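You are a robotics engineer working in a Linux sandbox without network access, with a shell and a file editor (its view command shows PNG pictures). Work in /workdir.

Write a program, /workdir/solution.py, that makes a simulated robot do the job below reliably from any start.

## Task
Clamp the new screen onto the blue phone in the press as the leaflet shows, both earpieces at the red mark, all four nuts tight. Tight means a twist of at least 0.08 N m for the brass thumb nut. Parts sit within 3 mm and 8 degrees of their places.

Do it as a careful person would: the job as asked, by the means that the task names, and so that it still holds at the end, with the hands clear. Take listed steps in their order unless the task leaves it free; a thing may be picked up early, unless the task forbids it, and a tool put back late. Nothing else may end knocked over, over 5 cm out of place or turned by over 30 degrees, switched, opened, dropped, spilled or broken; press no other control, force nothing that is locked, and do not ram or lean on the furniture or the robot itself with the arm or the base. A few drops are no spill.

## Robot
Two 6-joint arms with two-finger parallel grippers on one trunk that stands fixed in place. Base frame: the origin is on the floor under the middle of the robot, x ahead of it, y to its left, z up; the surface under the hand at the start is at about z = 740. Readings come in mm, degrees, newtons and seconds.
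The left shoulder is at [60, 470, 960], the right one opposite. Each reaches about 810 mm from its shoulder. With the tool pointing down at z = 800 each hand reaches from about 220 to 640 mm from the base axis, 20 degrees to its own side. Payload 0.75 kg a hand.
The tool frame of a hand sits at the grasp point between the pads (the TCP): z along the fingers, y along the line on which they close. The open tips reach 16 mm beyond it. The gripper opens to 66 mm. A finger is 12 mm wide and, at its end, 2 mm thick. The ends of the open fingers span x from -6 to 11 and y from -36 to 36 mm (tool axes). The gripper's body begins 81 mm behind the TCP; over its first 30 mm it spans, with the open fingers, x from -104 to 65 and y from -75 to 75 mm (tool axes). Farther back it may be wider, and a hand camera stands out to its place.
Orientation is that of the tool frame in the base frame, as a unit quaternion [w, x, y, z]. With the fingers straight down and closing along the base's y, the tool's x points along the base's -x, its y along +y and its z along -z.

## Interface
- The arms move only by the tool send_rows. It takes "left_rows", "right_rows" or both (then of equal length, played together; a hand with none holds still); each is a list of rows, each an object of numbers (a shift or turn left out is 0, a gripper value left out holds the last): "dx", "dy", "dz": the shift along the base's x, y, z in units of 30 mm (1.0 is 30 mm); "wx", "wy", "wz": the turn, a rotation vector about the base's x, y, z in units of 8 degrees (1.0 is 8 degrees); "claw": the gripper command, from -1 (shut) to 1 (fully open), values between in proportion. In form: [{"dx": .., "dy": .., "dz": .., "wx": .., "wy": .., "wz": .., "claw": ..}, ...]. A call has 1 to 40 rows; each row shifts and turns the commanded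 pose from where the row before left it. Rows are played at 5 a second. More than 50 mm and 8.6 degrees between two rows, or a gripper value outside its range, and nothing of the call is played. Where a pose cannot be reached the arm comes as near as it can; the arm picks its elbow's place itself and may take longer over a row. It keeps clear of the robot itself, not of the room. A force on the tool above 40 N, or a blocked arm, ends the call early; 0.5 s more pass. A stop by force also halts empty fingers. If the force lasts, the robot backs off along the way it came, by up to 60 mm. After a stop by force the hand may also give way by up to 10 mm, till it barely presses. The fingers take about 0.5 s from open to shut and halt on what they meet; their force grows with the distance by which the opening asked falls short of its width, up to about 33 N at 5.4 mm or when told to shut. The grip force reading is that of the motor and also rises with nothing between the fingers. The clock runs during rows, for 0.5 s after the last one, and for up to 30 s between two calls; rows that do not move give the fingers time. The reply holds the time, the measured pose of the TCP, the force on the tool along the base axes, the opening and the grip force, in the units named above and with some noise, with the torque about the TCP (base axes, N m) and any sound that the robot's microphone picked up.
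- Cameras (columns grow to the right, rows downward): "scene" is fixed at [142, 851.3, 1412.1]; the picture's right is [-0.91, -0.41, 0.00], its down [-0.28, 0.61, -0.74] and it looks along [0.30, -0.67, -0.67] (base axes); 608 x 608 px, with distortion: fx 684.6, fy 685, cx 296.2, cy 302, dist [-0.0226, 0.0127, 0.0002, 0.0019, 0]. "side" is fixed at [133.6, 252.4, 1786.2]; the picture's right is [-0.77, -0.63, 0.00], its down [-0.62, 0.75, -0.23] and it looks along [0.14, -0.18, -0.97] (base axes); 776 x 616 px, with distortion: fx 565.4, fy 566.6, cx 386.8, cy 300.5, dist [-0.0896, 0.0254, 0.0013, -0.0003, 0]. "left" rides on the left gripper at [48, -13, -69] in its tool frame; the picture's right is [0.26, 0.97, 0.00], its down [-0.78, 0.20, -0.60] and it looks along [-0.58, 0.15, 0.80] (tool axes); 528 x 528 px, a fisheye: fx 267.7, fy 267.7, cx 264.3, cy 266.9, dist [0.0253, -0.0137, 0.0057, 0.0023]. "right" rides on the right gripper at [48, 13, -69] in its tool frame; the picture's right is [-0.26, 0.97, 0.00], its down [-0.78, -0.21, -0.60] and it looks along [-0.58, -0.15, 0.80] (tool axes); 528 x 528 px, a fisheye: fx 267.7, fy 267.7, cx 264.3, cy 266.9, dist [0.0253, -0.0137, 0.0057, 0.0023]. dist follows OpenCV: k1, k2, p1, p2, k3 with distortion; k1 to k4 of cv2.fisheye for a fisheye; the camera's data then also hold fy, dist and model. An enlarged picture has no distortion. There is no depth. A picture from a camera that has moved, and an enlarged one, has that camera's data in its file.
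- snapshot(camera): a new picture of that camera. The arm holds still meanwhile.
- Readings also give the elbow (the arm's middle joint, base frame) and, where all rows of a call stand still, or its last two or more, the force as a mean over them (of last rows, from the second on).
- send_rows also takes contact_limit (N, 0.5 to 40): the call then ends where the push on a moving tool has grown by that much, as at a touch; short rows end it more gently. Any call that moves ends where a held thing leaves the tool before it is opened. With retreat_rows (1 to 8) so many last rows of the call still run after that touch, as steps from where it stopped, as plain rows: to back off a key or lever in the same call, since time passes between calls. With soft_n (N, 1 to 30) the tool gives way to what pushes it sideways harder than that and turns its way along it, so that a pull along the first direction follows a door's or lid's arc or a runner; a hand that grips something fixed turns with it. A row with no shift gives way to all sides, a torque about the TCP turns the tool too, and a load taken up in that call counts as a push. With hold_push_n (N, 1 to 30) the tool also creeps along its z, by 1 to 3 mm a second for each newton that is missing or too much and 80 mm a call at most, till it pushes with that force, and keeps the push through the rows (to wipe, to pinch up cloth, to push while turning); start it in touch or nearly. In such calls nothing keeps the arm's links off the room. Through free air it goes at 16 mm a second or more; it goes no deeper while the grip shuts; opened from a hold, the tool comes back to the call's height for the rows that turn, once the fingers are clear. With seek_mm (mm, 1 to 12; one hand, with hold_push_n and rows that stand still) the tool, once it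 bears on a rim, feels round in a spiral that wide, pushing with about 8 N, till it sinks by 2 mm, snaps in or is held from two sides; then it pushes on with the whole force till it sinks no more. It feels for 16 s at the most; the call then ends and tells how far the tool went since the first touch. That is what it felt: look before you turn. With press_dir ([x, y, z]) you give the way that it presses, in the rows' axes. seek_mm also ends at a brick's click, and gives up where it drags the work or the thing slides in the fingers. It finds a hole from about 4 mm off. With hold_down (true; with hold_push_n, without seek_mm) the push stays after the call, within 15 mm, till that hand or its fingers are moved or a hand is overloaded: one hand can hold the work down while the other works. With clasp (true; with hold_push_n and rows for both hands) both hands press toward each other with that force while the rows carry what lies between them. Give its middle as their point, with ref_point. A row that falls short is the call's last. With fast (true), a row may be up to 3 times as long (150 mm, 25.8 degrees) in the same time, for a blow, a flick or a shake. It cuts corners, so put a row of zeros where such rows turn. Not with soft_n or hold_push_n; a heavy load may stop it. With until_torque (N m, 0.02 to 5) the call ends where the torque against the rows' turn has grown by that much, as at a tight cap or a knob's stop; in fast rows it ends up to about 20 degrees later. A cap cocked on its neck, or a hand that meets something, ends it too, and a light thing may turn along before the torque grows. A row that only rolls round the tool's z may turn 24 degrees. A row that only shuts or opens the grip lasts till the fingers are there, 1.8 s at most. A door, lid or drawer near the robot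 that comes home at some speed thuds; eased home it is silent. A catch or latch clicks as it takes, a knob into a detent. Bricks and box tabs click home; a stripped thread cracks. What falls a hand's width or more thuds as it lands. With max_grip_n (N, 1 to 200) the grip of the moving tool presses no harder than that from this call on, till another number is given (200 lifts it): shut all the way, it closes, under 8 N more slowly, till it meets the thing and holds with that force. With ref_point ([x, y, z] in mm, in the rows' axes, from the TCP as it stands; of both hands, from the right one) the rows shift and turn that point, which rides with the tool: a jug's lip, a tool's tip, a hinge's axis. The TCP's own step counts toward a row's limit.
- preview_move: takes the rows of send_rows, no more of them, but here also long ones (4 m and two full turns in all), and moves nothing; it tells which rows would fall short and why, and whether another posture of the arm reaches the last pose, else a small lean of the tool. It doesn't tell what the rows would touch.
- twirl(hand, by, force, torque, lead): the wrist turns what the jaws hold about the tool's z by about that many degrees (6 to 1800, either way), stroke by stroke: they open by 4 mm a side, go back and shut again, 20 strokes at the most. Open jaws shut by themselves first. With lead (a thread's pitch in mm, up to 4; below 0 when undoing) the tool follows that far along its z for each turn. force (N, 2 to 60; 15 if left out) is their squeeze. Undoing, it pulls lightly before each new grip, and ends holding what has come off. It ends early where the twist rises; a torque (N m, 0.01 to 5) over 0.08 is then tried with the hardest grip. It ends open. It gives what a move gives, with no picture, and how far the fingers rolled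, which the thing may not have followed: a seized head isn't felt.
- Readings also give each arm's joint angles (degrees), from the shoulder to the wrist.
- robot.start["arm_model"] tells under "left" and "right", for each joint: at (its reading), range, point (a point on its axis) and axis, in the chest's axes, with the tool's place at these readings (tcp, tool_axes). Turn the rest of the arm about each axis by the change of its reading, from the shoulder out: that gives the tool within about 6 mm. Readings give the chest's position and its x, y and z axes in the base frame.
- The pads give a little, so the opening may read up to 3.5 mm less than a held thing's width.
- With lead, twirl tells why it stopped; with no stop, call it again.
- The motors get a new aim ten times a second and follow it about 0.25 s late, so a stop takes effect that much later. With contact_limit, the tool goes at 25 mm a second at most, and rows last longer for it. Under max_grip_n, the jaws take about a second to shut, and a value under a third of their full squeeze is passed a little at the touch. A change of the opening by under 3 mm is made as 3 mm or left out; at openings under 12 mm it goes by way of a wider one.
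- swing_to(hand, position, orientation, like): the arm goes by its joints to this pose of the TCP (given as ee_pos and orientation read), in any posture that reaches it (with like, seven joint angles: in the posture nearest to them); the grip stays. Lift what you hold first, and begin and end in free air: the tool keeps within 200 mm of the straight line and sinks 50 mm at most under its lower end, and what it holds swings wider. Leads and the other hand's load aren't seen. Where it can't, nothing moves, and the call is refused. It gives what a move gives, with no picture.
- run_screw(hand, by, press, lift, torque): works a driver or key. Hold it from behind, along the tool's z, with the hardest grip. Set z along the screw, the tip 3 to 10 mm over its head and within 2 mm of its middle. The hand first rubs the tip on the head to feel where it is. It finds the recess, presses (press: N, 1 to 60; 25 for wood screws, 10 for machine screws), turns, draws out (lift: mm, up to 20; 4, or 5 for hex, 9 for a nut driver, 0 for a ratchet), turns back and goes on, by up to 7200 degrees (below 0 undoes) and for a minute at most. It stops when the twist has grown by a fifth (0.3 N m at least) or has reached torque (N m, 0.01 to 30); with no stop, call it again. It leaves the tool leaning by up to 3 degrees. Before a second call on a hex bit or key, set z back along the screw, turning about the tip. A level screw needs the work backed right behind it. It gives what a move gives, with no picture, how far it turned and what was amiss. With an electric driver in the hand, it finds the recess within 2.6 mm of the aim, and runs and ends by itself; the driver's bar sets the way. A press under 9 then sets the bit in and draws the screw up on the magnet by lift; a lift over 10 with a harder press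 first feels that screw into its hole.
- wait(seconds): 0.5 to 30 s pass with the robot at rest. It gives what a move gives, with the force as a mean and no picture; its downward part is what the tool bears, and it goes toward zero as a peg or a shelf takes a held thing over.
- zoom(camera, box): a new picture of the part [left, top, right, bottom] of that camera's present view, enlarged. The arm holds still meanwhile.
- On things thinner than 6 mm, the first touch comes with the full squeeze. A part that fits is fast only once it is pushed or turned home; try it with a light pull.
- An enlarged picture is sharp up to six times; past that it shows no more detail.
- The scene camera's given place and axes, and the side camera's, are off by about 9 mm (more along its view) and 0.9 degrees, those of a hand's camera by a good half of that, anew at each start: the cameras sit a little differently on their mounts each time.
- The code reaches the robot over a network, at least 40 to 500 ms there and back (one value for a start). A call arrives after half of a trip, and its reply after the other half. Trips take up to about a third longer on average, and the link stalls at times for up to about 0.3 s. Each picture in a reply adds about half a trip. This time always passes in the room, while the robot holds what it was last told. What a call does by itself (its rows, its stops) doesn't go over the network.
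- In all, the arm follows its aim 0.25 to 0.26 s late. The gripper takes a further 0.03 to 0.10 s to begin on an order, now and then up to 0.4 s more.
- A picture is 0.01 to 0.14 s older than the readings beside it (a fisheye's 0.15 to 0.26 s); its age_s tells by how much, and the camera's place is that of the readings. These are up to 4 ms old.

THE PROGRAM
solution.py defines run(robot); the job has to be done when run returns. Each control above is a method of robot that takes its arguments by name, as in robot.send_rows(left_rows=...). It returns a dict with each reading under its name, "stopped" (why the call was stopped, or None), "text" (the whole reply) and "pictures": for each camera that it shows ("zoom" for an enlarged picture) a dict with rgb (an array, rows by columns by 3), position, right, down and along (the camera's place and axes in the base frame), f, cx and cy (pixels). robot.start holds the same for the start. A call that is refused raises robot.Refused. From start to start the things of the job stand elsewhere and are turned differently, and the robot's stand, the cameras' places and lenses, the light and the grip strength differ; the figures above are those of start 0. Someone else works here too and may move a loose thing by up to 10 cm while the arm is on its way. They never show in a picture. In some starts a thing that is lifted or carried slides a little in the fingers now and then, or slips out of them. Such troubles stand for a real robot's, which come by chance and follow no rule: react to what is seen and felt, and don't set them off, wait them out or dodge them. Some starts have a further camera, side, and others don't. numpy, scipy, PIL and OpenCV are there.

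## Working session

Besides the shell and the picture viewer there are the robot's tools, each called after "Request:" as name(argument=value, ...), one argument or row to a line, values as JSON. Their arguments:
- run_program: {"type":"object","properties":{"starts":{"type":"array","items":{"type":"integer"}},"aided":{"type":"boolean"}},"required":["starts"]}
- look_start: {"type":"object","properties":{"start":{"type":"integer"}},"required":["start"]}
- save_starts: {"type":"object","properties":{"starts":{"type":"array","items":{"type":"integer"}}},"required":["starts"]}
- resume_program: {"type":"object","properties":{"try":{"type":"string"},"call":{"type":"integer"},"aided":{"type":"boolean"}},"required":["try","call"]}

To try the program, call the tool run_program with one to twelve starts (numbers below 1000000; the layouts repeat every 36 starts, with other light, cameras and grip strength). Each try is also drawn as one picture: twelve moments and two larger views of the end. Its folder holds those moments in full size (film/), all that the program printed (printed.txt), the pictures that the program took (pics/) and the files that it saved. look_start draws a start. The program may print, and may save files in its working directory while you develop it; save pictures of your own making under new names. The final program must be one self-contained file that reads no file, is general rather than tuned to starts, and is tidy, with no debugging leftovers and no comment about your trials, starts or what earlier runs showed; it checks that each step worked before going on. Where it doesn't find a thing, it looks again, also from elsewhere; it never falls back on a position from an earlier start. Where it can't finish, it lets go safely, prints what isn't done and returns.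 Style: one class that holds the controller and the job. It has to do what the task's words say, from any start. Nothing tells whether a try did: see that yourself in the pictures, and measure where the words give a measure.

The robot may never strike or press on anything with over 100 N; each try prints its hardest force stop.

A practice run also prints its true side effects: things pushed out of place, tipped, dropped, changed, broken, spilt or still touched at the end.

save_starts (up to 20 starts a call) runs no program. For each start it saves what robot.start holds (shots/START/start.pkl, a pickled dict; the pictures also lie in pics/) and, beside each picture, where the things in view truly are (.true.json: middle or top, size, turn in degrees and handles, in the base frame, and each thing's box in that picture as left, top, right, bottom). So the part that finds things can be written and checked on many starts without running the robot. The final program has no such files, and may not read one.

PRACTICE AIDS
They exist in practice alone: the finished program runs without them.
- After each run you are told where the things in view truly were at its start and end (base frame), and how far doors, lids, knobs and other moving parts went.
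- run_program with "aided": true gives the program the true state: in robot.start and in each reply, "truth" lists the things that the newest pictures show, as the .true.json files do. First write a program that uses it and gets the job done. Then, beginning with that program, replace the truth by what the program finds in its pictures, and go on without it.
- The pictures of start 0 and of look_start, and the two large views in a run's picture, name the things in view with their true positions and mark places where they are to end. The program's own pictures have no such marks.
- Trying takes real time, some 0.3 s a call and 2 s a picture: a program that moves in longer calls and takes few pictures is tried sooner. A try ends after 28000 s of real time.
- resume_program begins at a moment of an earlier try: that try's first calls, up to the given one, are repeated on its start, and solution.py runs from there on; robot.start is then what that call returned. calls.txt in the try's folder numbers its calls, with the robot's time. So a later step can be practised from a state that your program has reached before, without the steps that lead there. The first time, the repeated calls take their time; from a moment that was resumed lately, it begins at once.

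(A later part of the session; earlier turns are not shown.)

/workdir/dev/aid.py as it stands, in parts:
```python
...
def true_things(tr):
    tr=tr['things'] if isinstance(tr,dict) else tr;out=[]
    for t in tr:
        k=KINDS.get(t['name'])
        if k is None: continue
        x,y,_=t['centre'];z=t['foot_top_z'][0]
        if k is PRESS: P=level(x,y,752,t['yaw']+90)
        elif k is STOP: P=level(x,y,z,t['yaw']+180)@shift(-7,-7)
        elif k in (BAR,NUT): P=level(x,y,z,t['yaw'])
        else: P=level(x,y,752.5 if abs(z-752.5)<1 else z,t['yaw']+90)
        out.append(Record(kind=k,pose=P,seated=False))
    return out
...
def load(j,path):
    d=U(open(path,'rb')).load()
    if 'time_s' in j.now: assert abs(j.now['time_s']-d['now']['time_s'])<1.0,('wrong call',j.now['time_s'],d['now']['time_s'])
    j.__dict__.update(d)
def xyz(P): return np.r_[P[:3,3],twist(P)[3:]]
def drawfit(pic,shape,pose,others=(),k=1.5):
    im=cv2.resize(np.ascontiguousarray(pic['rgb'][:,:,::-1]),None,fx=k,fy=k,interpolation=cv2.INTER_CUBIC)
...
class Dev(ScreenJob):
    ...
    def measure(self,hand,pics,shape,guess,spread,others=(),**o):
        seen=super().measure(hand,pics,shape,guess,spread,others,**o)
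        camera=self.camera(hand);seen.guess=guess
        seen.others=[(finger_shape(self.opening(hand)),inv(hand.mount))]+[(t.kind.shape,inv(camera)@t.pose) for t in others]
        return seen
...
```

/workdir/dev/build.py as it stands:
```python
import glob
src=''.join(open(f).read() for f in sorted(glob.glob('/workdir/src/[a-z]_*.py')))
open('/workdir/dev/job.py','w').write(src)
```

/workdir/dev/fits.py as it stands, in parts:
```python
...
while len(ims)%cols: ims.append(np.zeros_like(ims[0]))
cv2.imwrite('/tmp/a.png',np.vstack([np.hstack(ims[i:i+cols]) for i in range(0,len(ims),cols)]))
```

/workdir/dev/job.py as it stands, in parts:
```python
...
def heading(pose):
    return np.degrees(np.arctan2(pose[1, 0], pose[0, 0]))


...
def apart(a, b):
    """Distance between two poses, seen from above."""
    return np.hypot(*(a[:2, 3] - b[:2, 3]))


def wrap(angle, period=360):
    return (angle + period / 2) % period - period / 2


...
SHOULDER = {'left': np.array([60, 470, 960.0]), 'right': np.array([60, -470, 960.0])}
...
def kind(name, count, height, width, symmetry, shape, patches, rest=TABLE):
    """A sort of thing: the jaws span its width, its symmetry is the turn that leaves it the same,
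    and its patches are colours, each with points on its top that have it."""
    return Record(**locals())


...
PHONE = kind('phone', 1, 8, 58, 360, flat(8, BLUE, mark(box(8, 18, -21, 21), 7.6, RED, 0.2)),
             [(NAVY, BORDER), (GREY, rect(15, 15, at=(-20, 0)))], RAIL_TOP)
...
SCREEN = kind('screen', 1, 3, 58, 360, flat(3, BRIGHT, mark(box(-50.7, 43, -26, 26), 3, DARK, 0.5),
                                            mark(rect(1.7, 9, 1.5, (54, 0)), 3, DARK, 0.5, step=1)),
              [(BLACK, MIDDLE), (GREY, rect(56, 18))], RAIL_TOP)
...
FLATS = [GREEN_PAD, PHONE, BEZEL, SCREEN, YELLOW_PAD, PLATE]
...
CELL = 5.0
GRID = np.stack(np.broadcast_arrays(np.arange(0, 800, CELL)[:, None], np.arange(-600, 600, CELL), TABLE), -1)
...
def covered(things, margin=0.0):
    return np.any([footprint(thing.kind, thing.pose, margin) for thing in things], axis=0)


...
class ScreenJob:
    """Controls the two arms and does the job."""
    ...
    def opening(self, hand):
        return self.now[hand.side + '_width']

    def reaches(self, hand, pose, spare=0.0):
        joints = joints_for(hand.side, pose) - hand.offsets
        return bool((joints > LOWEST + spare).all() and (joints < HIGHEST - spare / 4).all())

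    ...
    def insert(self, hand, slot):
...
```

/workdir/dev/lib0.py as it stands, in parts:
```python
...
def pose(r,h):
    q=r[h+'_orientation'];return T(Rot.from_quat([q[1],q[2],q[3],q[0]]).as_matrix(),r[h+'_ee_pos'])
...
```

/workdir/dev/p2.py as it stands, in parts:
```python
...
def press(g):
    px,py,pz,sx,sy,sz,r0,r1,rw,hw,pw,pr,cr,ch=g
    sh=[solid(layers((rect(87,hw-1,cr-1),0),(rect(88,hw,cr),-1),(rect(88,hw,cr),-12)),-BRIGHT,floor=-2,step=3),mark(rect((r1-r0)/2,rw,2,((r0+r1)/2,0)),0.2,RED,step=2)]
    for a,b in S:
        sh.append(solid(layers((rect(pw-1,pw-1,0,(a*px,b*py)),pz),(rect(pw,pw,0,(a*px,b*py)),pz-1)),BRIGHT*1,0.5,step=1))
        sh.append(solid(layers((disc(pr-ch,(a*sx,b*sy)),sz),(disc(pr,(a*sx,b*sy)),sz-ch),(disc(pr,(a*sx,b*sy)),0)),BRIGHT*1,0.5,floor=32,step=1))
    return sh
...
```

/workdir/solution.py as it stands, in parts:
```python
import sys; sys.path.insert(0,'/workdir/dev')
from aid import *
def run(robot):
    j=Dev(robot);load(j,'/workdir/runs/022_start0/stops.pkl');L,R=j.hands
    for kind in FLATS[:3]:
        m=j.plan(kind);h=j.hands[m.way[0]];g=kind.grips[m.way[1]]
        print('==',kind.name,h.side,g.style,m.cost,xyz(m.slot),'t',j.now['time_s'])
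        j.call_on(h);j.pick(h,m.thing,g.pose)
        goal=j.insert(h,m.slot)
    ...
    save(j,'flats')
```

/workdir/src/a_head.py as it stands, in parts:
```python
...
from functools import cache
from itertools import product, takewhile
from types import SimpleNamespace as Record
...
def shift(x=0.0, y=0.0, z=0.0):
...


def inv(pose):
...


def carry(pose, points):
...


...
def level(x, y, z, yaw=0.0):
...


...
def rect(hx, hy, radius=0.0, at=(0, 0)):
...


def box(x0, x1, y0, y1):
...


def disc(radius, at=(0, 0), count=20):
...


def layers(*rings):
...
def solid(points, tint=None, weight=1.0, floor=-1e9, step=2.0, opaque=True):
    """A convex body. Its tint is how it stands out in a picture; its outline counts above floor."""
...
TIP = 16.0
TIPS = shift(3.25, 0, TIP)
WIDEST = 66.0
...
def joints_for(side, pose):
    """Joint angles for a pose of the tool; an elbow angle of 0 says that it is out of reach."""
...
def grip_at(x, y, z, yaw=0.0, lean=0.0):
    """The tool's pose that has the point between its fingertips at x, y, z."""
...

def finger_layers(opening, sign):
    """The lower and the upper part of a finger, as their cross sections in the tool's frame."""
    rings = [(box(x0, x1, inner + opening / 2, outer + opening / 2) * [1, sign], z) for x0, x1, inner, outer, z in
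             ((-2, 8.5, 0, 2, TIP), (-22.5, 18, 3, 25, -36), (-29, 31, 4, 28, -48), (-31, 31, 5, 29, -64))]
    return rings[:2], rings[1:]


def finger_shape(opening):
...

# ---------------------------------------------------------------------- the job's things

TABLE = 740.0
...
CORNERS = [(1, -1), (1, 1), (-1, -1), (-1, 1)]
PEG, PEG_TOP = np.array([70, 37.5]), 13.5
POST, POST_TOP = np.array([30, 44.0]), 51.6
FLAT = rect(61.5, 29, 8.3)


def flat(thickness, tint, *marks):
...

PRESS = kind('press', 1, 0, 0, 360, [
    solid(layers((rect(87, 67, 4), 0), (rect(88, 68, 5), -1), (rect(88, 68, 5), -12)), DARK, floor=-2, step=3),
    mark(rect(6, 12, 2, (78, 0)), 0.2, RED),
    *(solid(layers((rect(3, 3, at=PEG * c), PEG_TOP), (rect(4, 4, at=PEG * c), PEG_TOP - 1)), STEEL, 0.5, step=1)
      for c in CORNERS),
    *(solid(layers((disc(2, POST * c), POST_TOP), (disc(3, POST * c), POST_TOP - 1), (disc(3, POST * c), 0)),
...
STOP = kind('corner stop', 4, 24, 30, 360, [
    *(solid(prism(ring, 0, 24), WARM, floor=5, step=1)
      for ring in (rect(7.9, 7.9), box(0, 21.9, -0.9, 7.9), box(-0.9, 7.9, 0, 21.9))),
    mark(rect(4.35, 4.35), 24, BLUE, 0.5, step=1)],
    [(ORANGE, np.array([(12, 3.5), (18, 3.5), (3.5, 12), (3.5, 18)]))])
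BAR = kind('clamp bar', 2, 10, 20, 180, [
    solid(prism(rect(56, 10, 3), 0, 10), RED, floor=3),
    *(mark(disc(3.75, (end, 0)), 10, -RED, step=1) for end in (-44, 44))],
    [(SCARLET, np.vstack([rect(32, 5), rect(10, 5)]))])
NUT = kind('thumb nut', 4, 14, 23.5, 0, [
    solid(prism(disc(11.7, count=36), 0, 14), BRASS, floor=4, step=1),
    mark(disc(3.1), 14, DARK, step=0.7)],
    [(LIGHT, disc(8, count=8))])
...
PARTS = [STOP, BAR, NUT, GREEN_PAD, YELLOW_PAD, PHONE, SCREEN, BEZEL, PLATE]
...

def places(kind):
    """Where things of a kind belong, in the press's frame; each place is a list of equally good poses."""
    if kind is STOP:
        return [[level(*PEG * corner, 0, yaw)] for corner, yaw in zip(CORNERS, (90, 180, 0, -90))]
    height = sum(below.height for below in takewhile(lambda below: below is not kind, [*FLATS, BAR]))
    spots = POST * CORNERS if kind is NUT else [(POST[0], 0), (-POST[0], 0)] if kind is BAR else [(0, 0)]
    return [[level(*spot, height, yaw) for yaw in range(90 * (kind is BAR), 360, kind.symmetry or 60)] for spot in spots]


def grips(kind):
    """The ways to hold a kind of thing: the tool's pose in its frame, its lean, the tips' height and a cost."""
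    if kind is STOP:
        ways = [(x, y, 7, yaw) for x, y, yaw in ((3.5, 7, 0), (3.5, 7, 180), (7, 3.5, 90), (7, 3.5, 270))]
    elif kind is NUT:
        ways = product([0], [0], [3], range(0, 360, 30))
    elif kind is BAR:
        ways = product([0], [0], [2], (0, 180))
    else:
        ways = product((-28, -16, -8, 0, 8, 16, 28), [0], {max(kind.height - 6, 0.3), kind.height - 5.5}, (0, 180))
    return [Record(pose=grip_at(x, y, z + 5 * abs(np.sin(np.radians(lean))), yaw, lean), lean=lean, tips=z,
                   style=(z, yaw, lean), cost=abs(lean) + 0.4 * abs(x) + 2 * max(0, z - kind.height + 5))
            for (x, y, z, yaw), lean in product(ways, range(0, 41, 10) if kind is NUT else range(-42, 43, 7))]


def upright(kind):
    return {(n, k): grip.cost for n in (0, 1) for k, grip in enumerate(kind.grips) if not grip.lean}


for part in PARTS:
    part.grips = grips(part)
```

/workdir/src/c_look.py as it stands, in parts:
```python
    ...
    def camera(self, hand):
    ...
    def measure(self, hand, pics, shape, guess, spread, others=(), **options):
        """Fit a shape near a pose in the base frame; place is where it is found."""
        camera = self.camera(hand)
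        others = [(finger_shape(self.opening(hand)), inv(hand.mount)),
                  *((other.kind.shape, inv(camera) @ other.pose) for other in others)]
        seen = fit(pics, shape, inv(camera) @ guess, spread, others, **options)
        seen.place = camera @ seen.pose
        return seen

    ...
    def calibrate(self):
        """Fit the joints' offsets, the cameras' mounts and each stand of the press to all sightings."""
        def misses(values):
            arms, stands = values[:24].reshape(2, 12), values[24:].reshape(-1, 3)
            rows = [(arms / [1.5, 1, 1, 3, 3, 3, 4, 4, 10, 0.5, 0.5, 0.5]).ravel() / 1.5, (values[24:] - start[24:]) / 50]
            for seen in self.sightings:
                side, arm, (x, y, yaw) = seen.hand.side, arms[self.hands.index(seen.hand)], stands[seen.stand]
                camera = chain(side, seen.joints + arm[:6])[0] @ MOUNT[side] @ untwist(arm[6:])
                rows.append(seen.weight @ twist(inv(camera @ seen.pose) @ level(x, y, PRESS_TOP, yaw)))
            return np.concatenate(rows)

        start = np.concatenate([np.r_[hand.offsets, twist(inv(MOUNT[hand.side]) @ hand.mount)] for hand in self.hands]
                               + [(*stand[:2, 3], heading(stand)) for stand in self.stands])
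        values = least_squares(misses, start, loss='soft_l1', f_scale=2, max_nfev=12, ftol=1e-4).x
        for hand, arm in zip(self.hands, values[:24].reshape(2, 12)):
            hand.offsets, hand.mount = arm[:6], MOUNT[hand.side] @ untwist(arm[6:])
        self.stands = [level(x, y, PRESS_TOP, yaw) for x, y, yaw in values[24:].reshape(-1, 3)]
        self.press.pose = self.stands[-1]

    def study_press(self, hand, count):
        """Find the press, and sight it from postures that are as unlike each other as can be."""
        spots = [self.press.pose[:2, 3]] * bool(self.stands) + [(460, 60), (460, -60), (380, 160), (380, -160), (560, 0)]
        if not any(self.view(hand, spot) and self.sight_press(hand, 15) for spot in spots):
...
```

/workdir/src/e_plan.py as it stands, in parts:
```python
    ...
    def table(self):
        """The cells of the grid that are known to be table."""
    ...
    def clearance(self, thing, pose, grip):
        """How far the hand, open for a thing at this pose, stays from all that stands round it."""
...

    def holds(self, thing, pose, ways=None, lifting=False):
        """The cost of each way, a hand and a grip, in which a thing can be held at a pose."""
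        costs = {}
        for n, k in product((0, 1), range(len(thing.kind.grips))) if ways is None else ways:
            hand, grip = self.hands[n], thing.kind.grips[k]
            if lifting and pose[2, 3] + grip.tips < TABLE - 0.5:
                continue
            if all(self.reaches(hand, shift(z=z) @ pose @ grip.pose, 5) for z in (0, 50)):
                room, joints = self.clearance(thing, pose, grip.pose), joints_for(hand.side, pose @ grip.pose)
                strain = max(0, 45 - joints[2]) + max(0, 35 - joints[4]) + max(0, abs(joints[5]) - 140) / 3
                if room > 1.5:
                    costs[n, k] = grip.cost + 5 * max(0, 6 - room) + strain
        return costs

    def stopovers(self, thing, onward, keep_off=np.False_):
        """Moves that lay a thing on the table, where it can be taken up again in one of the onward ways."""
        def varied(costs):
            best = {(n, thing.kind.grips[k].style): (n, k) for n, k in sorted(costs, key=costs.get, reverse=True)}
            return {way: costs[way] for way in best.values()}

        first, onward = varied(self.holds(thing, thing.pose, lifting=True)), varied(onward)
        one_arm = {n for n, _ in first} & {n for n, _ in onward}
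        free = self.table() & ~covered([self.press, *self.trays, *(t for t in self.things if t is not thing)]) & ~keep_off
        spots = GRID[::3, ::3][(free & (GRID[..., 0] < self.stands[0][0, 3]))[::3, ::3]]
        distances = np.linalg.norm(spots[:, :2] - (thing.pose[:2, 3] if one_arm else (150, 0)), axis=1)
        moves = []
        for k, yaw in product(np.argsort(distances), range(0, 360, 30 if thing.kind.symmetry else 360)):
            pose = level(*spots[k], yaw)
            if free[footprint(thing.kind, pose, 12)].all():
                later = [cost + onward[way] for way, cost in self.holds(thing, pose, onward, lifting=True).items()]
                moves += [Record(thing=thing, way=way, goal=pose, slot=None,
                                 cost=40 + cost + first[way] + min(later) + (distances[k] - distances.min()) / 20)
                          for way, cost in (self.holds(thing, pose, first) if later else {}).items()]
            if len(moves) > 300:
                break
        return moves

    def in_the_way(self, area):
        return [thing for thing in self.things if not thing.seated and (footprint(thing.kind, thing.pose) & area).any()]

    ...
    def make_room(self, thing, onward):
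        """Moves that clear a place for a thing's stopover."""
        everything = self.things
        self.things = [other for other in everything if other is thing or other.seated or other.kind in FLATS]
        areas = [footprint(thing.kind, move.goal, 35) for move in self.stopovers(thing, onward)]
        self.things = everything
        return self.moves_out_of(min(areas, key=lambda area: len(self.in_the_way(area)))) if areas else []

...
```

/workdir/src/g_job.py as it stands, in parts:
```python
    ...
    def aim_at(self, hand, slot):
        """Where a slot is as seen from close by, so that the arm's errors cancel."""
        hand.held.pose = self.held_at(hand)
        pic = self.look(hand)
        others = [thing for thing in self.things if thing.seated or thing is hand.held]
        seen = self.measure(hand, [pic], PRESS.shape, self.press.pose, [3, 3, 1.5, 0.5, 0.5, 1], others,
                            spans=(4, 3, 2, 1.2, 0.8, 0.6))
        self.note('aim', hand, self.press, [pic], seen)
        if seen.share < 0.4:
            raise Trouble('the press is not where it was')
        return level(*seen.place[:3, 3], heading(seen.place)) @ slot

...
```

```bash
cd /workdir; cat runs/016_start4/solution.py; cut -c1-170 runs/016_start4/printed.txt | tail -32; python3 - <<'EOF'
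import sys,glob;sys.path.insert(0,'/workdir/dev')
from aid import *
import json
for n in range(18):
    f=sorted(glob.glob(f'shots/{n}/pics/*scene*.true.json'))[0]
    T=true_things(json.load(open(f)))
    d={t.kind.name:t for t in T}
    print(n,' '.join(f"{k[:5]}({d[k].pose[0,3]:.0f},{d[k].pose[1,3]:.0f},{heading(d[k].pose):.0f})" for k in ['press']+[k.name for k in FLATS] if k in d))
EOF
```

```text
import sys; sys.path.insert(0,'/workdir/dev')
from aid import *
def run(robot):
    j=Dev(robot);T=true_things(robot.start['truth'])
    j.press=T[0];j.stands=[T[0].pose];t0=time.time()
    for h in j.hands: j.sync(h);j.park(h)
    for h in j.hands[::-1]:
        v=min(j.viewpoints(h,j.press.pose[:3,3],(260,),(0,14,28)),key=lambda p:np.abs(joints_for(h.side,p)-j.joints(h)).sum())
        j.travel(h,v,still=2);print(j.sight_press(h,15),h.offsets)
        j.study_press(h,6);print(h.side,h.offsets,twist(inv(MOUNT[h.side])@h.mount),xyz(j.press.pose),time.time()-t0)
        j.park(h)
    j.things=T[1:];save(j,'cal')
    h=j.hands[0];P0=j.press.pose;P1=level(385,20,PRESS_TOP,0)
    G=[grip_at(-50.5,41,3,y) for y in(90,-90)];print([joints_for('left',P0@g) for g in G])
    g=[g for g in G if j.reaches(h,P0@g,8) and j.reaches(h,P1@g,8)][0]
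    j.travel(h,shift(z=60)@P0@g,still=2);j.snap(h,'hover');j.go(h,P0@g,speed=10);j.settle(h,P0@g@TIPS,TIPS);j.snap(h,'down')
    j.shut_jaws(h,200);print(j.opening(h),j.now['left_finger_force']);j.snap(h,'shut')
    hold=inv(j.tool(h))@P0;d=gap(P0,P1)
    for s in np.linspace(0,1,9)[1:]:
        P=level(*(P0[:3,3]+s*d[:3]),heading(P0)+s*d[5]);j.go(h,P@inv(hold),speed=4,touching=True,still=2)
        print(gap(P,j.tool(h)@hold),j.now['left_mean force'],j.now['left_moment'],j.opening(h))
    j.snap(h,'dragged');j.press.pose=level(*(j.tool(h)@hold)[:2,3],PRESS_TOP,heading(j.tool(h)@hold));print(xyz(j.press.pose))
    j.go(h,j.tool(h),touching=True);j.set_jaws(h,66);j.go(h,shift(z=70)@j.tool(h));j.stands.append(j.press.pose)
    for h in j.hands:
        v=min(j.viewpoints(h,j.press.pose[:3,3],(260,),(0,14,28)),key=lambda p:np.abs(joints_for(h.side,p)-j.joints(h)).sum())
        j.travel(h,v,still=2);print(j.sight_press(h,15),xyz(j.press.pose));j.study_press(h,3);print(h.side,h.offsets,twist(inv(MOUNT[h.side])@h.mount),xyz(j.press.pose));j.park(h)
    save(j,'dragged')
True [-0.93  0.18  0.11 -0.08  0.12  0.28]
right [-0.01  0.32 -0.4   0.91  2.66  1.  ] [-0.55  6.48  3.46 -0.73 -0.1  -0.03] [461.57  56.13 753.7    0.     0.    -8.65] 37.310152530670166
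True [ 0.05  1.18  0.   -1.37 -0.46 -1.09]
left [ 1.61  0.44 -0.49 -3.38  0.64 -1.96] [ 7.76 -1.07 14.21 -0.4  -0.22 -0.19] [468.07  51.25 753.7    0.     0.    -9.42] 81.6079912185669
SAVED cal t 124.2
[array([ 45.1 ,  46.48,  73.72,  -0.  ,  59.8 , 125.68]), array([ 45.68,  47.18,  72.31,   0.  ,  60.5 , -53.74])]
46.5 32.1
[11.37  4.61  0.75 -0.18 -0.92  0.27] [16.59, -8.98, -0.76] [0.09, 0.0, -0.53] 46.7
[19.28 10.31  1.14 -0.44 -1.09  1.46] [19.12, -8.91, -1.8] [0.15, 0.08, -0.19] 46.7
[21.   16.08  0.52  0.11 -0.58  2.82] [13.21, -1.45, -1.74] [-0.1, -0.05, 0.03] 46.5
[29.42 20.84  1.28  0.06 -1.2   3.22] [18.97, -4.86, -1.06] [0.15, 0.21, 0.0] 46.7
[34.2  24.57  1.3   0.21 -1.3   3.87] [20.57, -4.41, -0.91] [0.12, 0.56, 0.07] 46.7
[34.   24.79  1.83  0.04 -1.07  4.28] [18.53, -2.55, -0.66] [0.04, 0.42, 0.08] 46.5
[26.69 21.    1.69  0.56 -0.47  3.52] [12.55, 1.74, -1.44] [-0.09, 0.11, 0.11] 46.0
[32.86 21.21  2.77  0.32 -1.05  3.12] [13.52, 2.8, -0.34] [0.2, 0.08, -0.23] 44.6
[417.86  41.21 753.7    0.     0.     3.11]
True [422.58  50.67 753.7    0.     0.    13.05]
left [ 1.58  0.27 -0.26 -3.31  0.52 -1.94] [ 7.92 -0.95 14.69 -0.34 -0.24 -0.21] [423.01  53.61 753.7    0.     0.    12.89]
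True [423.16  53.71 753.7    0.     0.    12.85]
right [-0.66  0.28 -0.32  0.9   2.59  1.09] [-0.66  6.43  3.59 -0.74 -0.08 -0.01] [423.04  53.4  753.7    0.     0.    12.84]
SAVED dragged t 238.1
0 press(367,159,7) green(468,497,1) phone(469,411,1) bezel(471,325,1) scree(503,-24,8) yello(515,-109,8) press(528,-194,8)
1 press(465,55,178) green(532,368,9) phone(546,283,9) bezel(559,198,9) scree(527,-89,10) yello(542,-173,10) press(557,-258,10)
2 press(486,38,-2) green(551,375,-15) phone(530,292,-15) bezel(508,208,-15) scree(550,-100,-7) yello(540,-185,-7) press(530,-271,-7)
3 press(559,93,-7) green(634,429,-12) phone(616,345,-12) bezel(597,261,-12) scree(564,-44,0) yello(564,-130,0) press(564,-216,0)
4 press(472,53,-9) green(509,376,-12) phone(491,292,-12) bezel(474,208,-12) scree(570,-97,3) yello(575,-182,3) press(580,-268,3)
5 press(504,-5,2) green(604,340,3) phone(609,254,3) bezel(614,168,3) scree(596,-167,-11) yello(579,-252,-11) press(562,-336,-11)
6 press(533,53,0) green(618,365,5) phone(626,279,5) bezel(633,193,5) scree(603,-97,-9) yello(589,-182,-9) press(575,-267,-9)
7 press(473,-2,-3) green(563,316,-20) phone(533,235,-20) bezel(503,154,-20) scree(558,-184,-10) yello(544,-269,-10) press(529,-354,-10)
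8 press(465,-4,-7) green(428,321,11) phone(444,237,11) bezel(460,152,11) scree(556,-166,-3) yello(552,-252,-3) press(547,-337,-3)
9 press(484,107,4) green(574,442,4) phone(579,356,4) bezel(585,270,4) scree(529,-90,-9) yello(516,-175,-9) press(503,-260,-9)
10 press(419,52,2) green(511,357,-2) phone(508,271,-2) bezel(504,185,-2) scree(520,-105,3) yello(525,-191,3) press(530,-277,3)
11 press(437,53,-4) green(523,360,0) phone(523,274,0) bezel(523,188,0) scree(532,-100,-3) yello(527,-186,-3) press(523,-272,-3)
12 press(433,15,1) green(467,329,10) phone(482,244,10) bezel(496,159,10) scree(462,-161,15) yello(484,-244,15) press(506,-327,15)
13 press(538,-17,-1) green(578,304,14) phone(599,221,14) bezel(621,138,14) scree(623,-166,-16) yello(600,-249,-16) press(576,-332,-16)
14 press(530,48,8) green(583,368,-7) phone(572,283,-7) bezel(561,197,-7) scree(623,-107,-9) yello(609,-192,-9) press(595,-277,-9)
15 press(444,63,3) green(481,390,8) phone(493,304,8) bezel(505,219,8) scree(557,-80,-6) yello(548,-166,-6) press(539,-251,-6)
16 press(501,110,3) green(524,434,2) phone(527,348,2) bezel(531,262,2) scree(500,-64,2) yello(503,-150,2) press(505,-236,2)
17 press(540,141,-3) green(635,480,-7) phone(625,395,-7) bezel(615,310,-7) scree(566,-29,-11) yello(550,-114,-11) press(533,-198,-11)
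```

```bash
cd /workdir; python3 - <<'EOF'
def sub(p,a,b,count=1):
    s=open(p).read();assert a in s,(p,a);open(p,'w').write(s.replace(a,b))
def between(p,a,b,new):
    s=open(p).read();i=s.index(a);k=s.index(b,i) if b else len(s);open(p,'w').write(s[:i]+new+s[k:])
A='src/a_head.py'
between(A,'def finger_layers','# ---------------------------------------------------------------------- the job','''def finger(opening, sign):
    """A finger's cross sections in the tool's frame."""
    return [(box(x0, x1, inner + opening / 2, outer + opening / 2) * [1, sign], z)
            for x0, x1, inner, outer, z in ((-2, 8.5, 0, 2, TIP), (-29, 31, 4, 28, -48), (-31, 31, 5, 29, -64))]


@cache
def hand_points(opening):
    """Points all over the lower side of the fingers, the gripper's body and the camera."""
    points = []
    for sign in (-1, 1):
        for (a, za), (b, zb) in pairwise(finger(opening, sign)):
            for share in np.linspace(0, 1, int((za - zb) / 3) + 2):
                ring, part = a + share * (b - a), np.linspace(0, 1, 10, endpoint=False)[:, None, None]
                ring = (ring + part * (np.roll(ring, 1, 0) - ring)).reshape(-1, 2)
                points.append(layers((ring, za + share * (zb - za))))
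    for x0, x1, width, z in ((-37, 37, 76, -73), (37, 68, 25, -66), (-104, -37, 28, -90)):
        points.append(layers((np.array(list(product(np.linspace(x0, x1, 12), np.linspace(-width, width, 21)))), z)))
    return np.vstack(points)


''')
sub(A,'from itertools import product, takewhile','from itertools import islice, pairwise, product, takewhile')
sub(A,"PRESS = kind('press', 1, 0, 0, 360,","PRESS = kind('press', 1, PEG_TOP, 46.5, 360,".replace('PEG_TOP','0'))
between(A,'def places(kind)',None,'''def places(kind):
    """Where things of a kind are let go, in the press's frame; each place is a list of equally good poses."""
    if kind is STOP:
        return [[level(*PEG * corner, 0, yaw)] for corner, yaw in zip(CORNERS, (90, 180, 0, -90))]
    height = max(3, sum(below.height for below in takewhile(lambda below: below is not kind, [*FLATS, BAR])))
    spots = POST * CORNERS if kind is NUT else [(POST[0], 0), (-POST[0], 0)] if kind is BAR else [(0, 0)]
    return [[level(*spot, height, yaw) for yaw in range(90 * (kind is BAR), 360, kind.symmetry or 60)] for spot in spots]


def grips(kind):
    """The ways to hold a kind of thing: the tool's pose in its frame, its lean, the tips' height and a cost.

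    The press is held by a peg and a post, a nut on the tool's axis, and a flat part
    best where the fingers pass between the posts.
    """
    found = []
    for lean in range(-42, 43, 7):
        if kind is PRESS:
            ways = [(50.5 * sx, 41 * sy, 3, yaw) for (sx, sy), yaw in product(CORNERS, (90, 270))]
        elif kind is STOP:
            ways = [(3.5, 7, 7, 0), (3.5, 7, 7, 180), (7, 3.5, 7, 90), (7, 3.5, 7, 270)]
        elif kind is NUT:
            ways = [(*spot, 3, 30 * k) for k, spot in enumerate(disc(-TIPS[0, 3], count=12))]
        elif kind is BAR:
            ways = product([0], [0], [2], (0, 180))
        else:
            deep = max(kind.height - 9.5, -6.5)
            ways = [(x * np.cos(np.radians(yaw)), 0, z, yaw) for x, z, yaw in
                    product((-28, -14, -2 - 0.9 * lean, 14, 28), {deep, max(deep, 0)}, (0, 180))]
        found += [Record(pose=grip_at(x, y, z + 5 * abs(np.sin(np.radians(lean))), yaw, lean), lean=lean, tips=z,
                         point=np.array([x, y, 0]), style=(z, yaw, lean),
                         cost=abs(lean) + 0.4 * abs(x) + 3 * max(0, z - kind.height + 8.5)) for x, y, z, yaw in ways]
    return found


def upright(kind):
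    return {(n, k): grip.cost for n in (0, 1) for k, grip in enumerate(kind.grips) if not grip.lean}


def tow(pose, hitch, pull):
    """The poses that the press slides through when it is pulled at a point."""
    path, count = [pose], int(np.linalg.norm(pull) / 8) + 1
    for _ in range(count):
        arm, step = path[-1][:3, :3] @ hitch, np.r_[pull, 0] / count
        swing = np.degrees((arm[0] * step[1] - arm[1] * step[0]) / (arm @ arm + GYRATION ** 2))
        path.append(level(*path[-1][:3, 3] + arm + step, heading(path[-1]) + swing) @ shift(*-hitch))
    return path


for part in PRESS, *PARTS:
    part.grips = grips(part)


''')
sub(A,"FLAT = rect(61.5, 29, 8.3)\n","FLAT = rect(61.5, 29, 8.3)\nGYRATION = 90.0\n")
sub('src/c_look.py',"others = [(finger_shape(self.opening(hand)), inv(hand.mount)),","others = [([solid(layers(*finger(self.opening(hand), sign))) for sign in (-1, 1)], inv(hand.mount)),")
sub('dev/aid.py',"finger_shape(self.opening(hand))","[solid(layers(*finger(self.opening(hand), sign))) for sign in (-1, 1)]")
E='src/e_plan.py'
between(E,'    def holds(self','    def stopovers','''    def holds(self, thing, pose, ways=None, lifting=False):
        """The cost of each way, a hand and a grip, in which a thing can be lifted from a pose or laid there."""
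        costs = {}
        for n, k in product((0, 1), range(len(thing.kind.grips))) if ways is None else ways:
            hand, grip = self.hands[n], thing.kind.grips[k]
            held = pose if lifting else shift(z=max(0, -grip.tips)) @ pose
            if held[2, 3] + grip.tips > TABLE - 2 and all(self.reaches(hand, shift(z=z) @ held @ grip.pose, 5) for z in (0, 50)):
                room, joints = self.clearance(thing, held, grip.pose), joints_for(hand.side, held @ grip.pose)
                strain = max(0, 45 - joints[2]) + max(0, 35 - joints[4]) + max(0, abs(joints[5]) - 140) / 3
                if room > 1:
                    costs[n, k] = grip.cost + 5 * max(0, 6 - room) + strain
        return costs

''')
EOF
python3 dev/build.py; cat > /tmp/t7.py <<'EOF'
import sys;sys.path.insert(0,'/workdir/dev')
from aid import *
j=ScreenJob(Record(start={}));load(j,'runs/022_start0/stops.pkl')
for kind in FLATS:
    t=[t for t in j.things if t.kind is kind][0];slot=j.press.pose@places(kind)[0][0]
    for z in sorted({g.tips for g in kind.grips}):
        print(kind.name[:6],z,[f'{g.lean}/{g.point[0]:.0f}:{c:.1f}' for g in kind.grips if g.style[1]==0 and g.tips==z and (c:=j.clearance(t,shift(z=max(0,-z))@slot,g.pose))>0])
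EOF
python3 /tmp/t7.py
```

```text
green  -6.5 ['-14/11:1.2', '-14/14:1.1', '-7/4:2.5', '0/-2:3.0', '7/-8:2.4', '14/-14:0.3', '14/-15:0.7']
green  0 ['-14/11:1.2', '-14/14:1.1', '-7/4:2.5', '0/-2:3.0', '7/-8:2.4', '14/-14:0.3', '14/-15:0.7']
phone -1.5 ['-14/11:1.2', '-14/14:1.1', '-7/4:2.5', '0/-2:3.0', '7/-8:2.4', '14/-14:0.3', '14/-15:0.7']
phone 0 ['-14/11:1.2', '-14/14:1.1', '-7/4:2.5', '0/-2:3.0', '7/-8:2.4', '14/-14:0.3', '14/-15:0.7']
bezel -6.5 ['-28/23:1.2', '-21/17:4.0', '-21/14:2.0', '-14/11:5.4', '-14/14:2.1', '-7/4:5.5', '0/-2:5.4', '7/-8:4.9', '14/-14:4.5', '14/-15:3.9', '21/-21:1.9']
bezel 0 ['-28/23:1.2', '-21/17:4.0', '-21/14:2.0', '-14/11:5.4', '-14/14:2.1', '-7/4:5.5', '0/-2:5.4', '7/-8:4.9', '14/-14:4.5', '14/-15:3.9', '21/-21:1.9']
screen -6.5 ['-28/23:1.2', '-21/17:4.0', '-21/14:3.1', '-14/11:5.5', '-14/14:2.5', '-7/4:6.6', '0/-2:6.1', '7/-8:5.5', '14/-14:4.5', '14/-15:4.0', '21/-14:0.0', '21/-21:1.9']
screen 0 ['-28/23:1.2', '-21/17:4.0', '-21/14:3.1', '-14/11:5.5', '-14/14:2.5', '-7/4:6.6', '0/-2:6.1', '7/-8:5.5', '14/-14:4.5', '14/-15:4.0', '21/-14:0.0', '21/-21:1.9']
yellow -3.5 ['-28/23:1.2', '-21/17:4.2', '-21/14:5.0', '-14/11:5.9', '-14/14:3.1', '-7/4:7.2', '0/-2:6.8', '7/-14:0.5', '7/-8:5.9', '14/-14:4.7', '14/-15:4.1', '21/-14:2.1', '21/-21:1.9']
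yellow 0 ['-28/23:1.2', '-21/17:4.2', '-21/14:5.0', '-14/11:5.9', '-14/14:3.1', '-7/4:7.2', '0/-2:6.8', '7/-14:0.5', '7/-8:5.9', '14/-14:4.7', '14/-15:4.1', '21/-14:2.1', '21/-21:1.9']
pressu 0.5 ['-28/23:1.2', '-28/14:3.8', '-21/17:4.4', '-21/14:7.3', '-14/11:6.9', '-14/14:4.0', '-7/4:8.8', '-7/14:0.4', '0/-2:8.7', '7/-14:1.9', '7/-8:7.2', '14/-14:5.3', '14/-15:4.8', '21/-14:6.5', '21/-21:1.9', '28/-14:0.9', '35/-28:0.3']
```

```bash
cd /workdir; cat > dev/ed.py <<'EOF'
def sub(p,a,b):
    p='/workdir/src/'+p if '/' not in p else p
    s=open(p).read();assert a in s,(p,a);open(p,'w').write(s.replace(a,b))
def between(p,a,b,new):
    p='/workdir/src/'+p if '/' not in p else p
    s=open(p).read();i=s.index(a);k=s.index(b,i) if b else len(s);open(p,'w').write(s[:i]+new+s[k:])
EOF
PYTHONPATH=dev python3 - <<'EOF'
from ed import *
sub('a_head.py','''            deep = max(kind.height - 9.5, -6.5)
            ways = [(x * np.cos(np.radians(yaw)), 0, z, yaw) for x, z, yaw in
                    product((-28, -14, -2 - 0.9 * lean, 14, 28), {deep, max(deep, 0)}, (0, 180))]
''','''            x, y, z = carry(places(kind)[0][0] @ grip_at(0, 0, 1, 0, lean), hand_points(WIDEST)).T
            low, deep = x[(z < POST_TOP) & (np.abs(np.abs(y) - POST[1]) < 4)], max(kind.height - 9.5, -6.5)
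            ways = [(x * np.cos(np.radians(yaw)), 0, z, yaw) for x, z, yaw in
                    product((-28, -14, 0, 14, 28, -(low.min() + low.max()) / 2), {deep, max(deep, 0)}, (0, 180))]
''')
EOF
python3 dev/build.py; python3 /tmp/t7.py
```

```text
green  -6.5 ['-21/20:0.5', '-14/14:1.1', '-14/12:2.1', '-7/5:3.1', '0/0:2.0', '0/-2:3.1', '7/-8:2.5', '14/-14:0.3', '14/-16:1.9']
green  0 ['-21/20:0.5', '-14/14:1.1', '-14/12:2.1', '-7/5:3.1', '0/0:2.0', '0/-2:3.1', '7/-8:2.5', '14/-14:0.3', '14/-16:1.9']
phone -1.5 ['-21/20:0.5', '-14/14:1.1', '-14/12:2.1', '-7/5:3.1', '0/0:2.0', '0/-2:3.1', '7/-8:2.5', '14/-14:0.3', '14/-16:1.9']
phone 0 ['-21/20:0.5', '-14/14:1.1', '-14/12:2.1', '-7/5:3.1', '0/0:2.0', '0/-2:3.1', '7/-8:2.5', '14/-14:0.3', '14/-16:1.9']
bezel -6.5 ['-28/23:1.0', '-21/14:2.0', '-21/16:3.7', '-14/14:2.1', '-14/10:4.6', '-7/0:2.2', '-7/4:5.6', '0/0:4.6', '0/-1:5.9', '7/-7:5.2', '14/-14:4.5', '14/-13:4.5', '21/-20:2.8']
bezel 0 ['-28/23:1.0', '-21/14:2.0', '-21/16:3.7', '-14/14:2.1', '-14/10:4.6', '-7/0:2.2', '-7/4:5.6', '0/0:4.6', '0/-1:5.9', '7/-7:5.2', '14/-14:4.5', '14/-13:4.5', '21/-20:2.8']
screen -6.5 ['-28/22:2.2', '-21/14:3.1', '-21/15:4.1', '-14/14:2.5', '-14/10:6.0', '-7/0:2.7', '-7/4:6.2', '0/0:5.5', '0/-1:6.3', '7/0:0.4', '7/-6:5.6', '14/-14:4.5', '14/-13:5.0', '21/-14:0.0', '21/-19:3.4', '28/-26:0.1']
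screen 0 ['-28/22:2.2', '-21/14:3.1', '-21/15:4.1', '-14/14:2.5', '-14/10:6.0', '-7/0:2.7', '-7/4:6.2', '0/0:5.5', '0/-1:6.3', '7/0:0.4', '7/-6:5.6', '14/-14:4.5', '14/-13:5.0', '21/-14:0.0', '21/-19:3.4', '28/-26:0.1']
yellow -3.5 ['-35/27:0.4', '-28/20:3.1', '-21/14:5.0', '-21/14:5.4', '-14/14:3.1', '-14/9:6.4', '-7/0:4.0', '-7/3:7.2', '0/0:6.4', '0/-1:7.2', '7/-14:0.5', '7/0:1.7', '7/-6:6.6', '14/-14:4.7', '14/-12:6.0', '21/-14:2.1', '21/-18:4.7', '28/-23:1.9']
yellow 0 ['-35/27:0.4', '-28/20:3.1', '-21/14:5.0', '-21/14:5.4', '-14/14:3.1', '-14/9:6.4', '-7/0:4.0', '-7/3:7.2', '0/0:6.4', '0/-1:7.2', '7/-14:0.5', '7/0:1.7', '7/-6:6.6', '14/-14:4.7', '14/-12:6.0', '21/-14:2.1', '21/-18:4.7', '28/-23:1.9']
pressu 0.5 ['-35/23:3.3', '-28/14:3.8', '-28/17:5.6', '-21/14:7.3', '-21/12:7.4', '-14/0:3.1', '-14/14:4.0', '-14/7:8.9', '-7/0:6.7', '-7/14:0.4', '-7/3:9.0', '0/0:8.5', '0/-1:9.0', '7/-14:1.9', '7/0:4.6', '7/-5:8.9', '14/-14:5.3', '14/0:1.1', '14/-9:7.9', '21/-14:6.5', '21/-14:6.8', '28/-14:0.9', '28/-20:4.6', '35/-28:0.3', '35/-26:1.8']
```

```bash
cd /workdir; PYTHONPATH=dev python3 - <<'EOF'
from ed import *
import re
for f in 'd_find.py','e_plan.py','g_job.py':
    s=open('src/'+f).read()
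    s=s.replace('seated=False','slot=None').replace('not thing.seated','thing.slot is None').replace('thing.seated','thing.slot is not None').replace('other.seated','other.slot is not None')
    open('src/'+f,'w').write(s)
s=open('src/e_plan.py').read()
s=s.rstrip('\n')+'''

    def awkwardness(self, pose):
        """How badly the arms would have to stretch, for the nuts and the flat parts, with the press at a pose."""
        def stretch(point, shoulder):
            return np.hypot(*(point - shoulder)[:2]) - 570

        cost = 0.0
        for post in carry(pose, layers((POST * CORNERS, 0))):
            beyond = min(stretch(post, shoulder) for shoulder in SHOULDER.values())
            cost += 0.5 * max(0, beyond) + 3 * max(0, beyond - 12)
        for thing in self.things:
            if thing.kind in (PHONE, SCREEN) and thing.slot is None:
                wrist = carry(pose, [(36 if thing.kind is PHONE else 64) * -np.sign(pose[0, 0]), 0, 0])
                cost += np.interp(stretch(wrist, SHOULDER['left' if thing.pose[1, 3] > pose[1, 3] else 'right']),
                                  [0, 12, 28, 200], [0, 5, 40, 70])
        return cost

    def displacement(self, pose):
        """How badly the press at a pose is out of its own place."""
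        return 3 * max(0, apart(pose, self.stands[0]) - 15) + 3 * max(0, abs(wrap(heading(pose) - heading(self.stands[0]))) - 12)

    def plan_pulls(self, handles, badness):
        """The series of pulls at these things that lessens the badness of the press's pose at the least cost."""
        room = CELL * cv2.distanceTransform(np.uint8(self.table() & ~covered(self.trays)), cv2.DIST_L2, 3)
        rim, hitches = layers((np.vstack([rect(88, 68), rect(88, 23), rect(30, 68)]), 0)), {}
        for thing in handles:
            for grip in thing.kind.grips:
                local = inv(self.press.pose) @ thing.pose
                if abs(grip.lean) < 25 and self.clearance(thing, thing.pose, grip.pose) > 2:
                    hitches.setdefault(tuple(carry(local, grip.point) * [1, 1, 0]), []).append((thing, grip, local @ grip.pose))

        def crowding(pose):
            cells = np.clip(np.rint((carry(pose, rim) - GRID[0, 0])[:, :2] / CELL).astype(int), 0, np.array(room.shape) - 1)
            return 2 * np.maximum(0, 12 - room[tuple(cells.T)]).sum() + max(0, abs(wrap(heading(pose) - heading(self.stands[0]))) - 15)

        def manned(option):
            ways = sorted(product(self.hands, hitches[option.hitch]), key=lambda way: way[1][1].cost)
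            for hand, (thing, grip, tool) in ways:
                if all(self.reaches(hand, shift(z=z) @ pose @ tool, 15) for pose in option.path[::len(option.path) - 1] for z in (0, 50)):
                    option.pulls = option.pulls + [Record(hand=hand, thing=thing, grip=grip, path=option.path)]
                    return True
            return False

        best = Record(pulls=[], path=[self.press.pose], spent=0.0, cost=badness(self.press.pose))
        beam = [best]
        for _ in range(4):
            options = []
            for before, hitch, way, length in product(beam, hitches, disc(1, count=16), (20, 40, 65)):
                path = tow(before.path[-1], np.array(hitch), length * way)
                spent = before.spent + 8 + length / 30 + max(0, max(map(crowding, path[1::2] + path[-1:])) - crowding(path[0]))
                options.append(Record(pulls=before.pulls, hitch=hitch, path=path, spent=spent, cost=spent + badness(path[-1])))
            beam = list(islice(filter(manned, sorted(options, key=lambda option: option.cost)), 10))
            best = min([best, *beam], key=lambda option: option.cost)
        return best.pulls

'''
open('src/e_plan.py','w').write(s)
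sub('c_look.py',"        self.press.pose = self.stands[-1]\n","""        self.press.pose = self.stands[-1]
        for thing in self.things:
            if thing.slot is not None:
                thing.pose = self.press.pose @ thing.slot
""")
sub('/workdir/dev/aid.py',"    j.__dict__.update(d)","""    j.__dict__.update(d)
    for t in j.things:
        if not hasattr(t,'slot'): t.slot=inv(j.press.pose)@t.pose if t.seated else None""")
sub('/workdir/dev/aid.py','seated=False','slot=None')
EOF
python3 dev/build.py; cat > /tmp/t8.py <<'EOF'
import sys,glob;sys.path.insert(0,'/workdir/dev')
from aid import *
tiles=[]
for run in sorted(glob.glob('runs/02[01]_*/cal.pkl'),key=lambda r:int(r.split('start')[1].split('/')[0])):
    n=int(run.split('start')[1].split('/')[0])
    if len(sys.argv)>1 and str(n) not in sys.argv[1:]: continue
    j=ScreenJob(Record(start={}));load(j,run);t0=time.time()
    if not j.trays: continue
    P=j.plan_pulls([j.press],j.awkwardness);end=P[-1].path[-1] if P else j.press.pose
    print(n,'%.0fs'%(time.time()-t0),xyz(j.press.pose)[[0,1,5]].round(),'%.0f'%j.awkwardness(j.press.pose),[(p.hand.side[0],p.grip.point[:2].tolist(),p.grip.lean,xyz(p.path[-1])[[0,1,5]].round().tolist()) for p in P],'%.0f'%j.awkwardness(end))
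    im=np.uint8(np.dstack([j.table()*120]*3));im[covered(j.trays)]=(60,160,200);im[covered(j.things)]=(0,0,255)
    im=cv2.resize(im,None,fx=3,fy=3,interpolation=cv2.INTER_NEAREST)
    for pose,c in [(j.press.pose,(255,255,255))]+[(p.path[-1],(0,255,0)) for p in P]:
        q=(carry(pose,layers((rect(88,68),0)))[:,:2]-GRID[0,0,:2])/CELL*3+1.5;cv2.polylines(im,[np.int32(q[:,::-1])],True,c,1)
    im=np.ascontiguousarray(im[90:450,100:660][::-1,::-1]);cv2.putText(im,str(n),(5,25),0,0.9,(0,255,255),2);tiles.append(im)
while len(tiles)%3: tiles.append(tiles[0]*0)
cv2.imwrite('/tmp/a.png',np.vstack([np.hstack(tiles[i:i+3]) for i in range(0,len(tiles),3)]))
EOF
python3 /tmp/t8.py
```

```text
0 2s [370. 158.   7.] 52 [('l', [-50.5, -41.0], 0, [340.0, 103.0, 13.0]), ('l', [50.5, 41.0], 0, [309.0, 84.0, 19.0])] 0
2 2s [491.  33.  -2.] 497 [('l', [-50.5, 41.0], 0, [434.0, 63.0, 4.0]), ('l', [-50.5, -41.0], 0, [379.0, 33.0, -2.0])] 2
3 2s [565.  90.  -8.] 841 [('l', [-50.5, 41.0], 0, [509.0, 101.0, 5.0]), ('l', [-50.5, 41.0], 0, [451.0, 129.0, 9.0])] 54
5 2s [503.  -8.   2.] 563 [('l', [-50.5, 41.0], -7, [444.0, 2.0, 12.0]), ('r', [-50.5, -41.0], 0, [397.0, 12.0, -6.0])] 0
6 2s [533.  48.   0.] 854 [('l', [-50.5, -41.0], -21, [475.0, 38.0, -11.0]), ('l', [-50.5, -41.0], -7, [416.0, 11.0, -12.0])] 7
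7 2s [476.  -3.  -3.] 318 [('l', [-50.5, 41.0], 0, [419.0, 8.0, 9.0]), ('r', [-50.5, -41.0], 0, [402.0, -2.0, 6.0])] 0
8 2s [467.  -1.  -7.] 267 [('l', [-50.5, 41.0], 0, [434.0, 6.0, 1.0]), ('r', [50.5, -41.0], -14, [400.0, 13.0, -7.0])] 0
9 2s [492. 108.   4.] 181 [('l', [-50.5, 41.0], 0, [432.0, 117.0, 14.0]), ('l', [50.5, 41.0], 0, [389.0, 69.0, 17.0]), ('l', [-50.5, -41.0], 0, [358.0, 50.0, 11.0])] 0
10 2s [422.  52.   2.] 130 [('l', [50.5, 41.0], 0, [368.0, 22.0, 9.0])] 0
13 2s [541. -20.  -0.] 969 [('l', [-50.5, 41.0], -21, [490.0, -29.0, 16.0]), ('l', [-50.5, 41.0], -7, [430.0, -4.0, 16.0]), ('r', [50.5, -41.0], 21, [398.0, -10.0, 7.0])] 0
14 2s [530.  51.   8.] 818 [('l', [-50.5, -41.0], -21, [475.0, 40.0, -5.0]), ('l', [-50.5, -41.0], -7, [417.0, 12.0, -8.0])] 7
15 2s [459.  65.   3.] 202 [('l', [50.5, 41.0], 0, [407.0, 54.0, 17.0]), ('l', [50.5, -41.0], -7, [369.0, 59.0, 13.0])] 0
```

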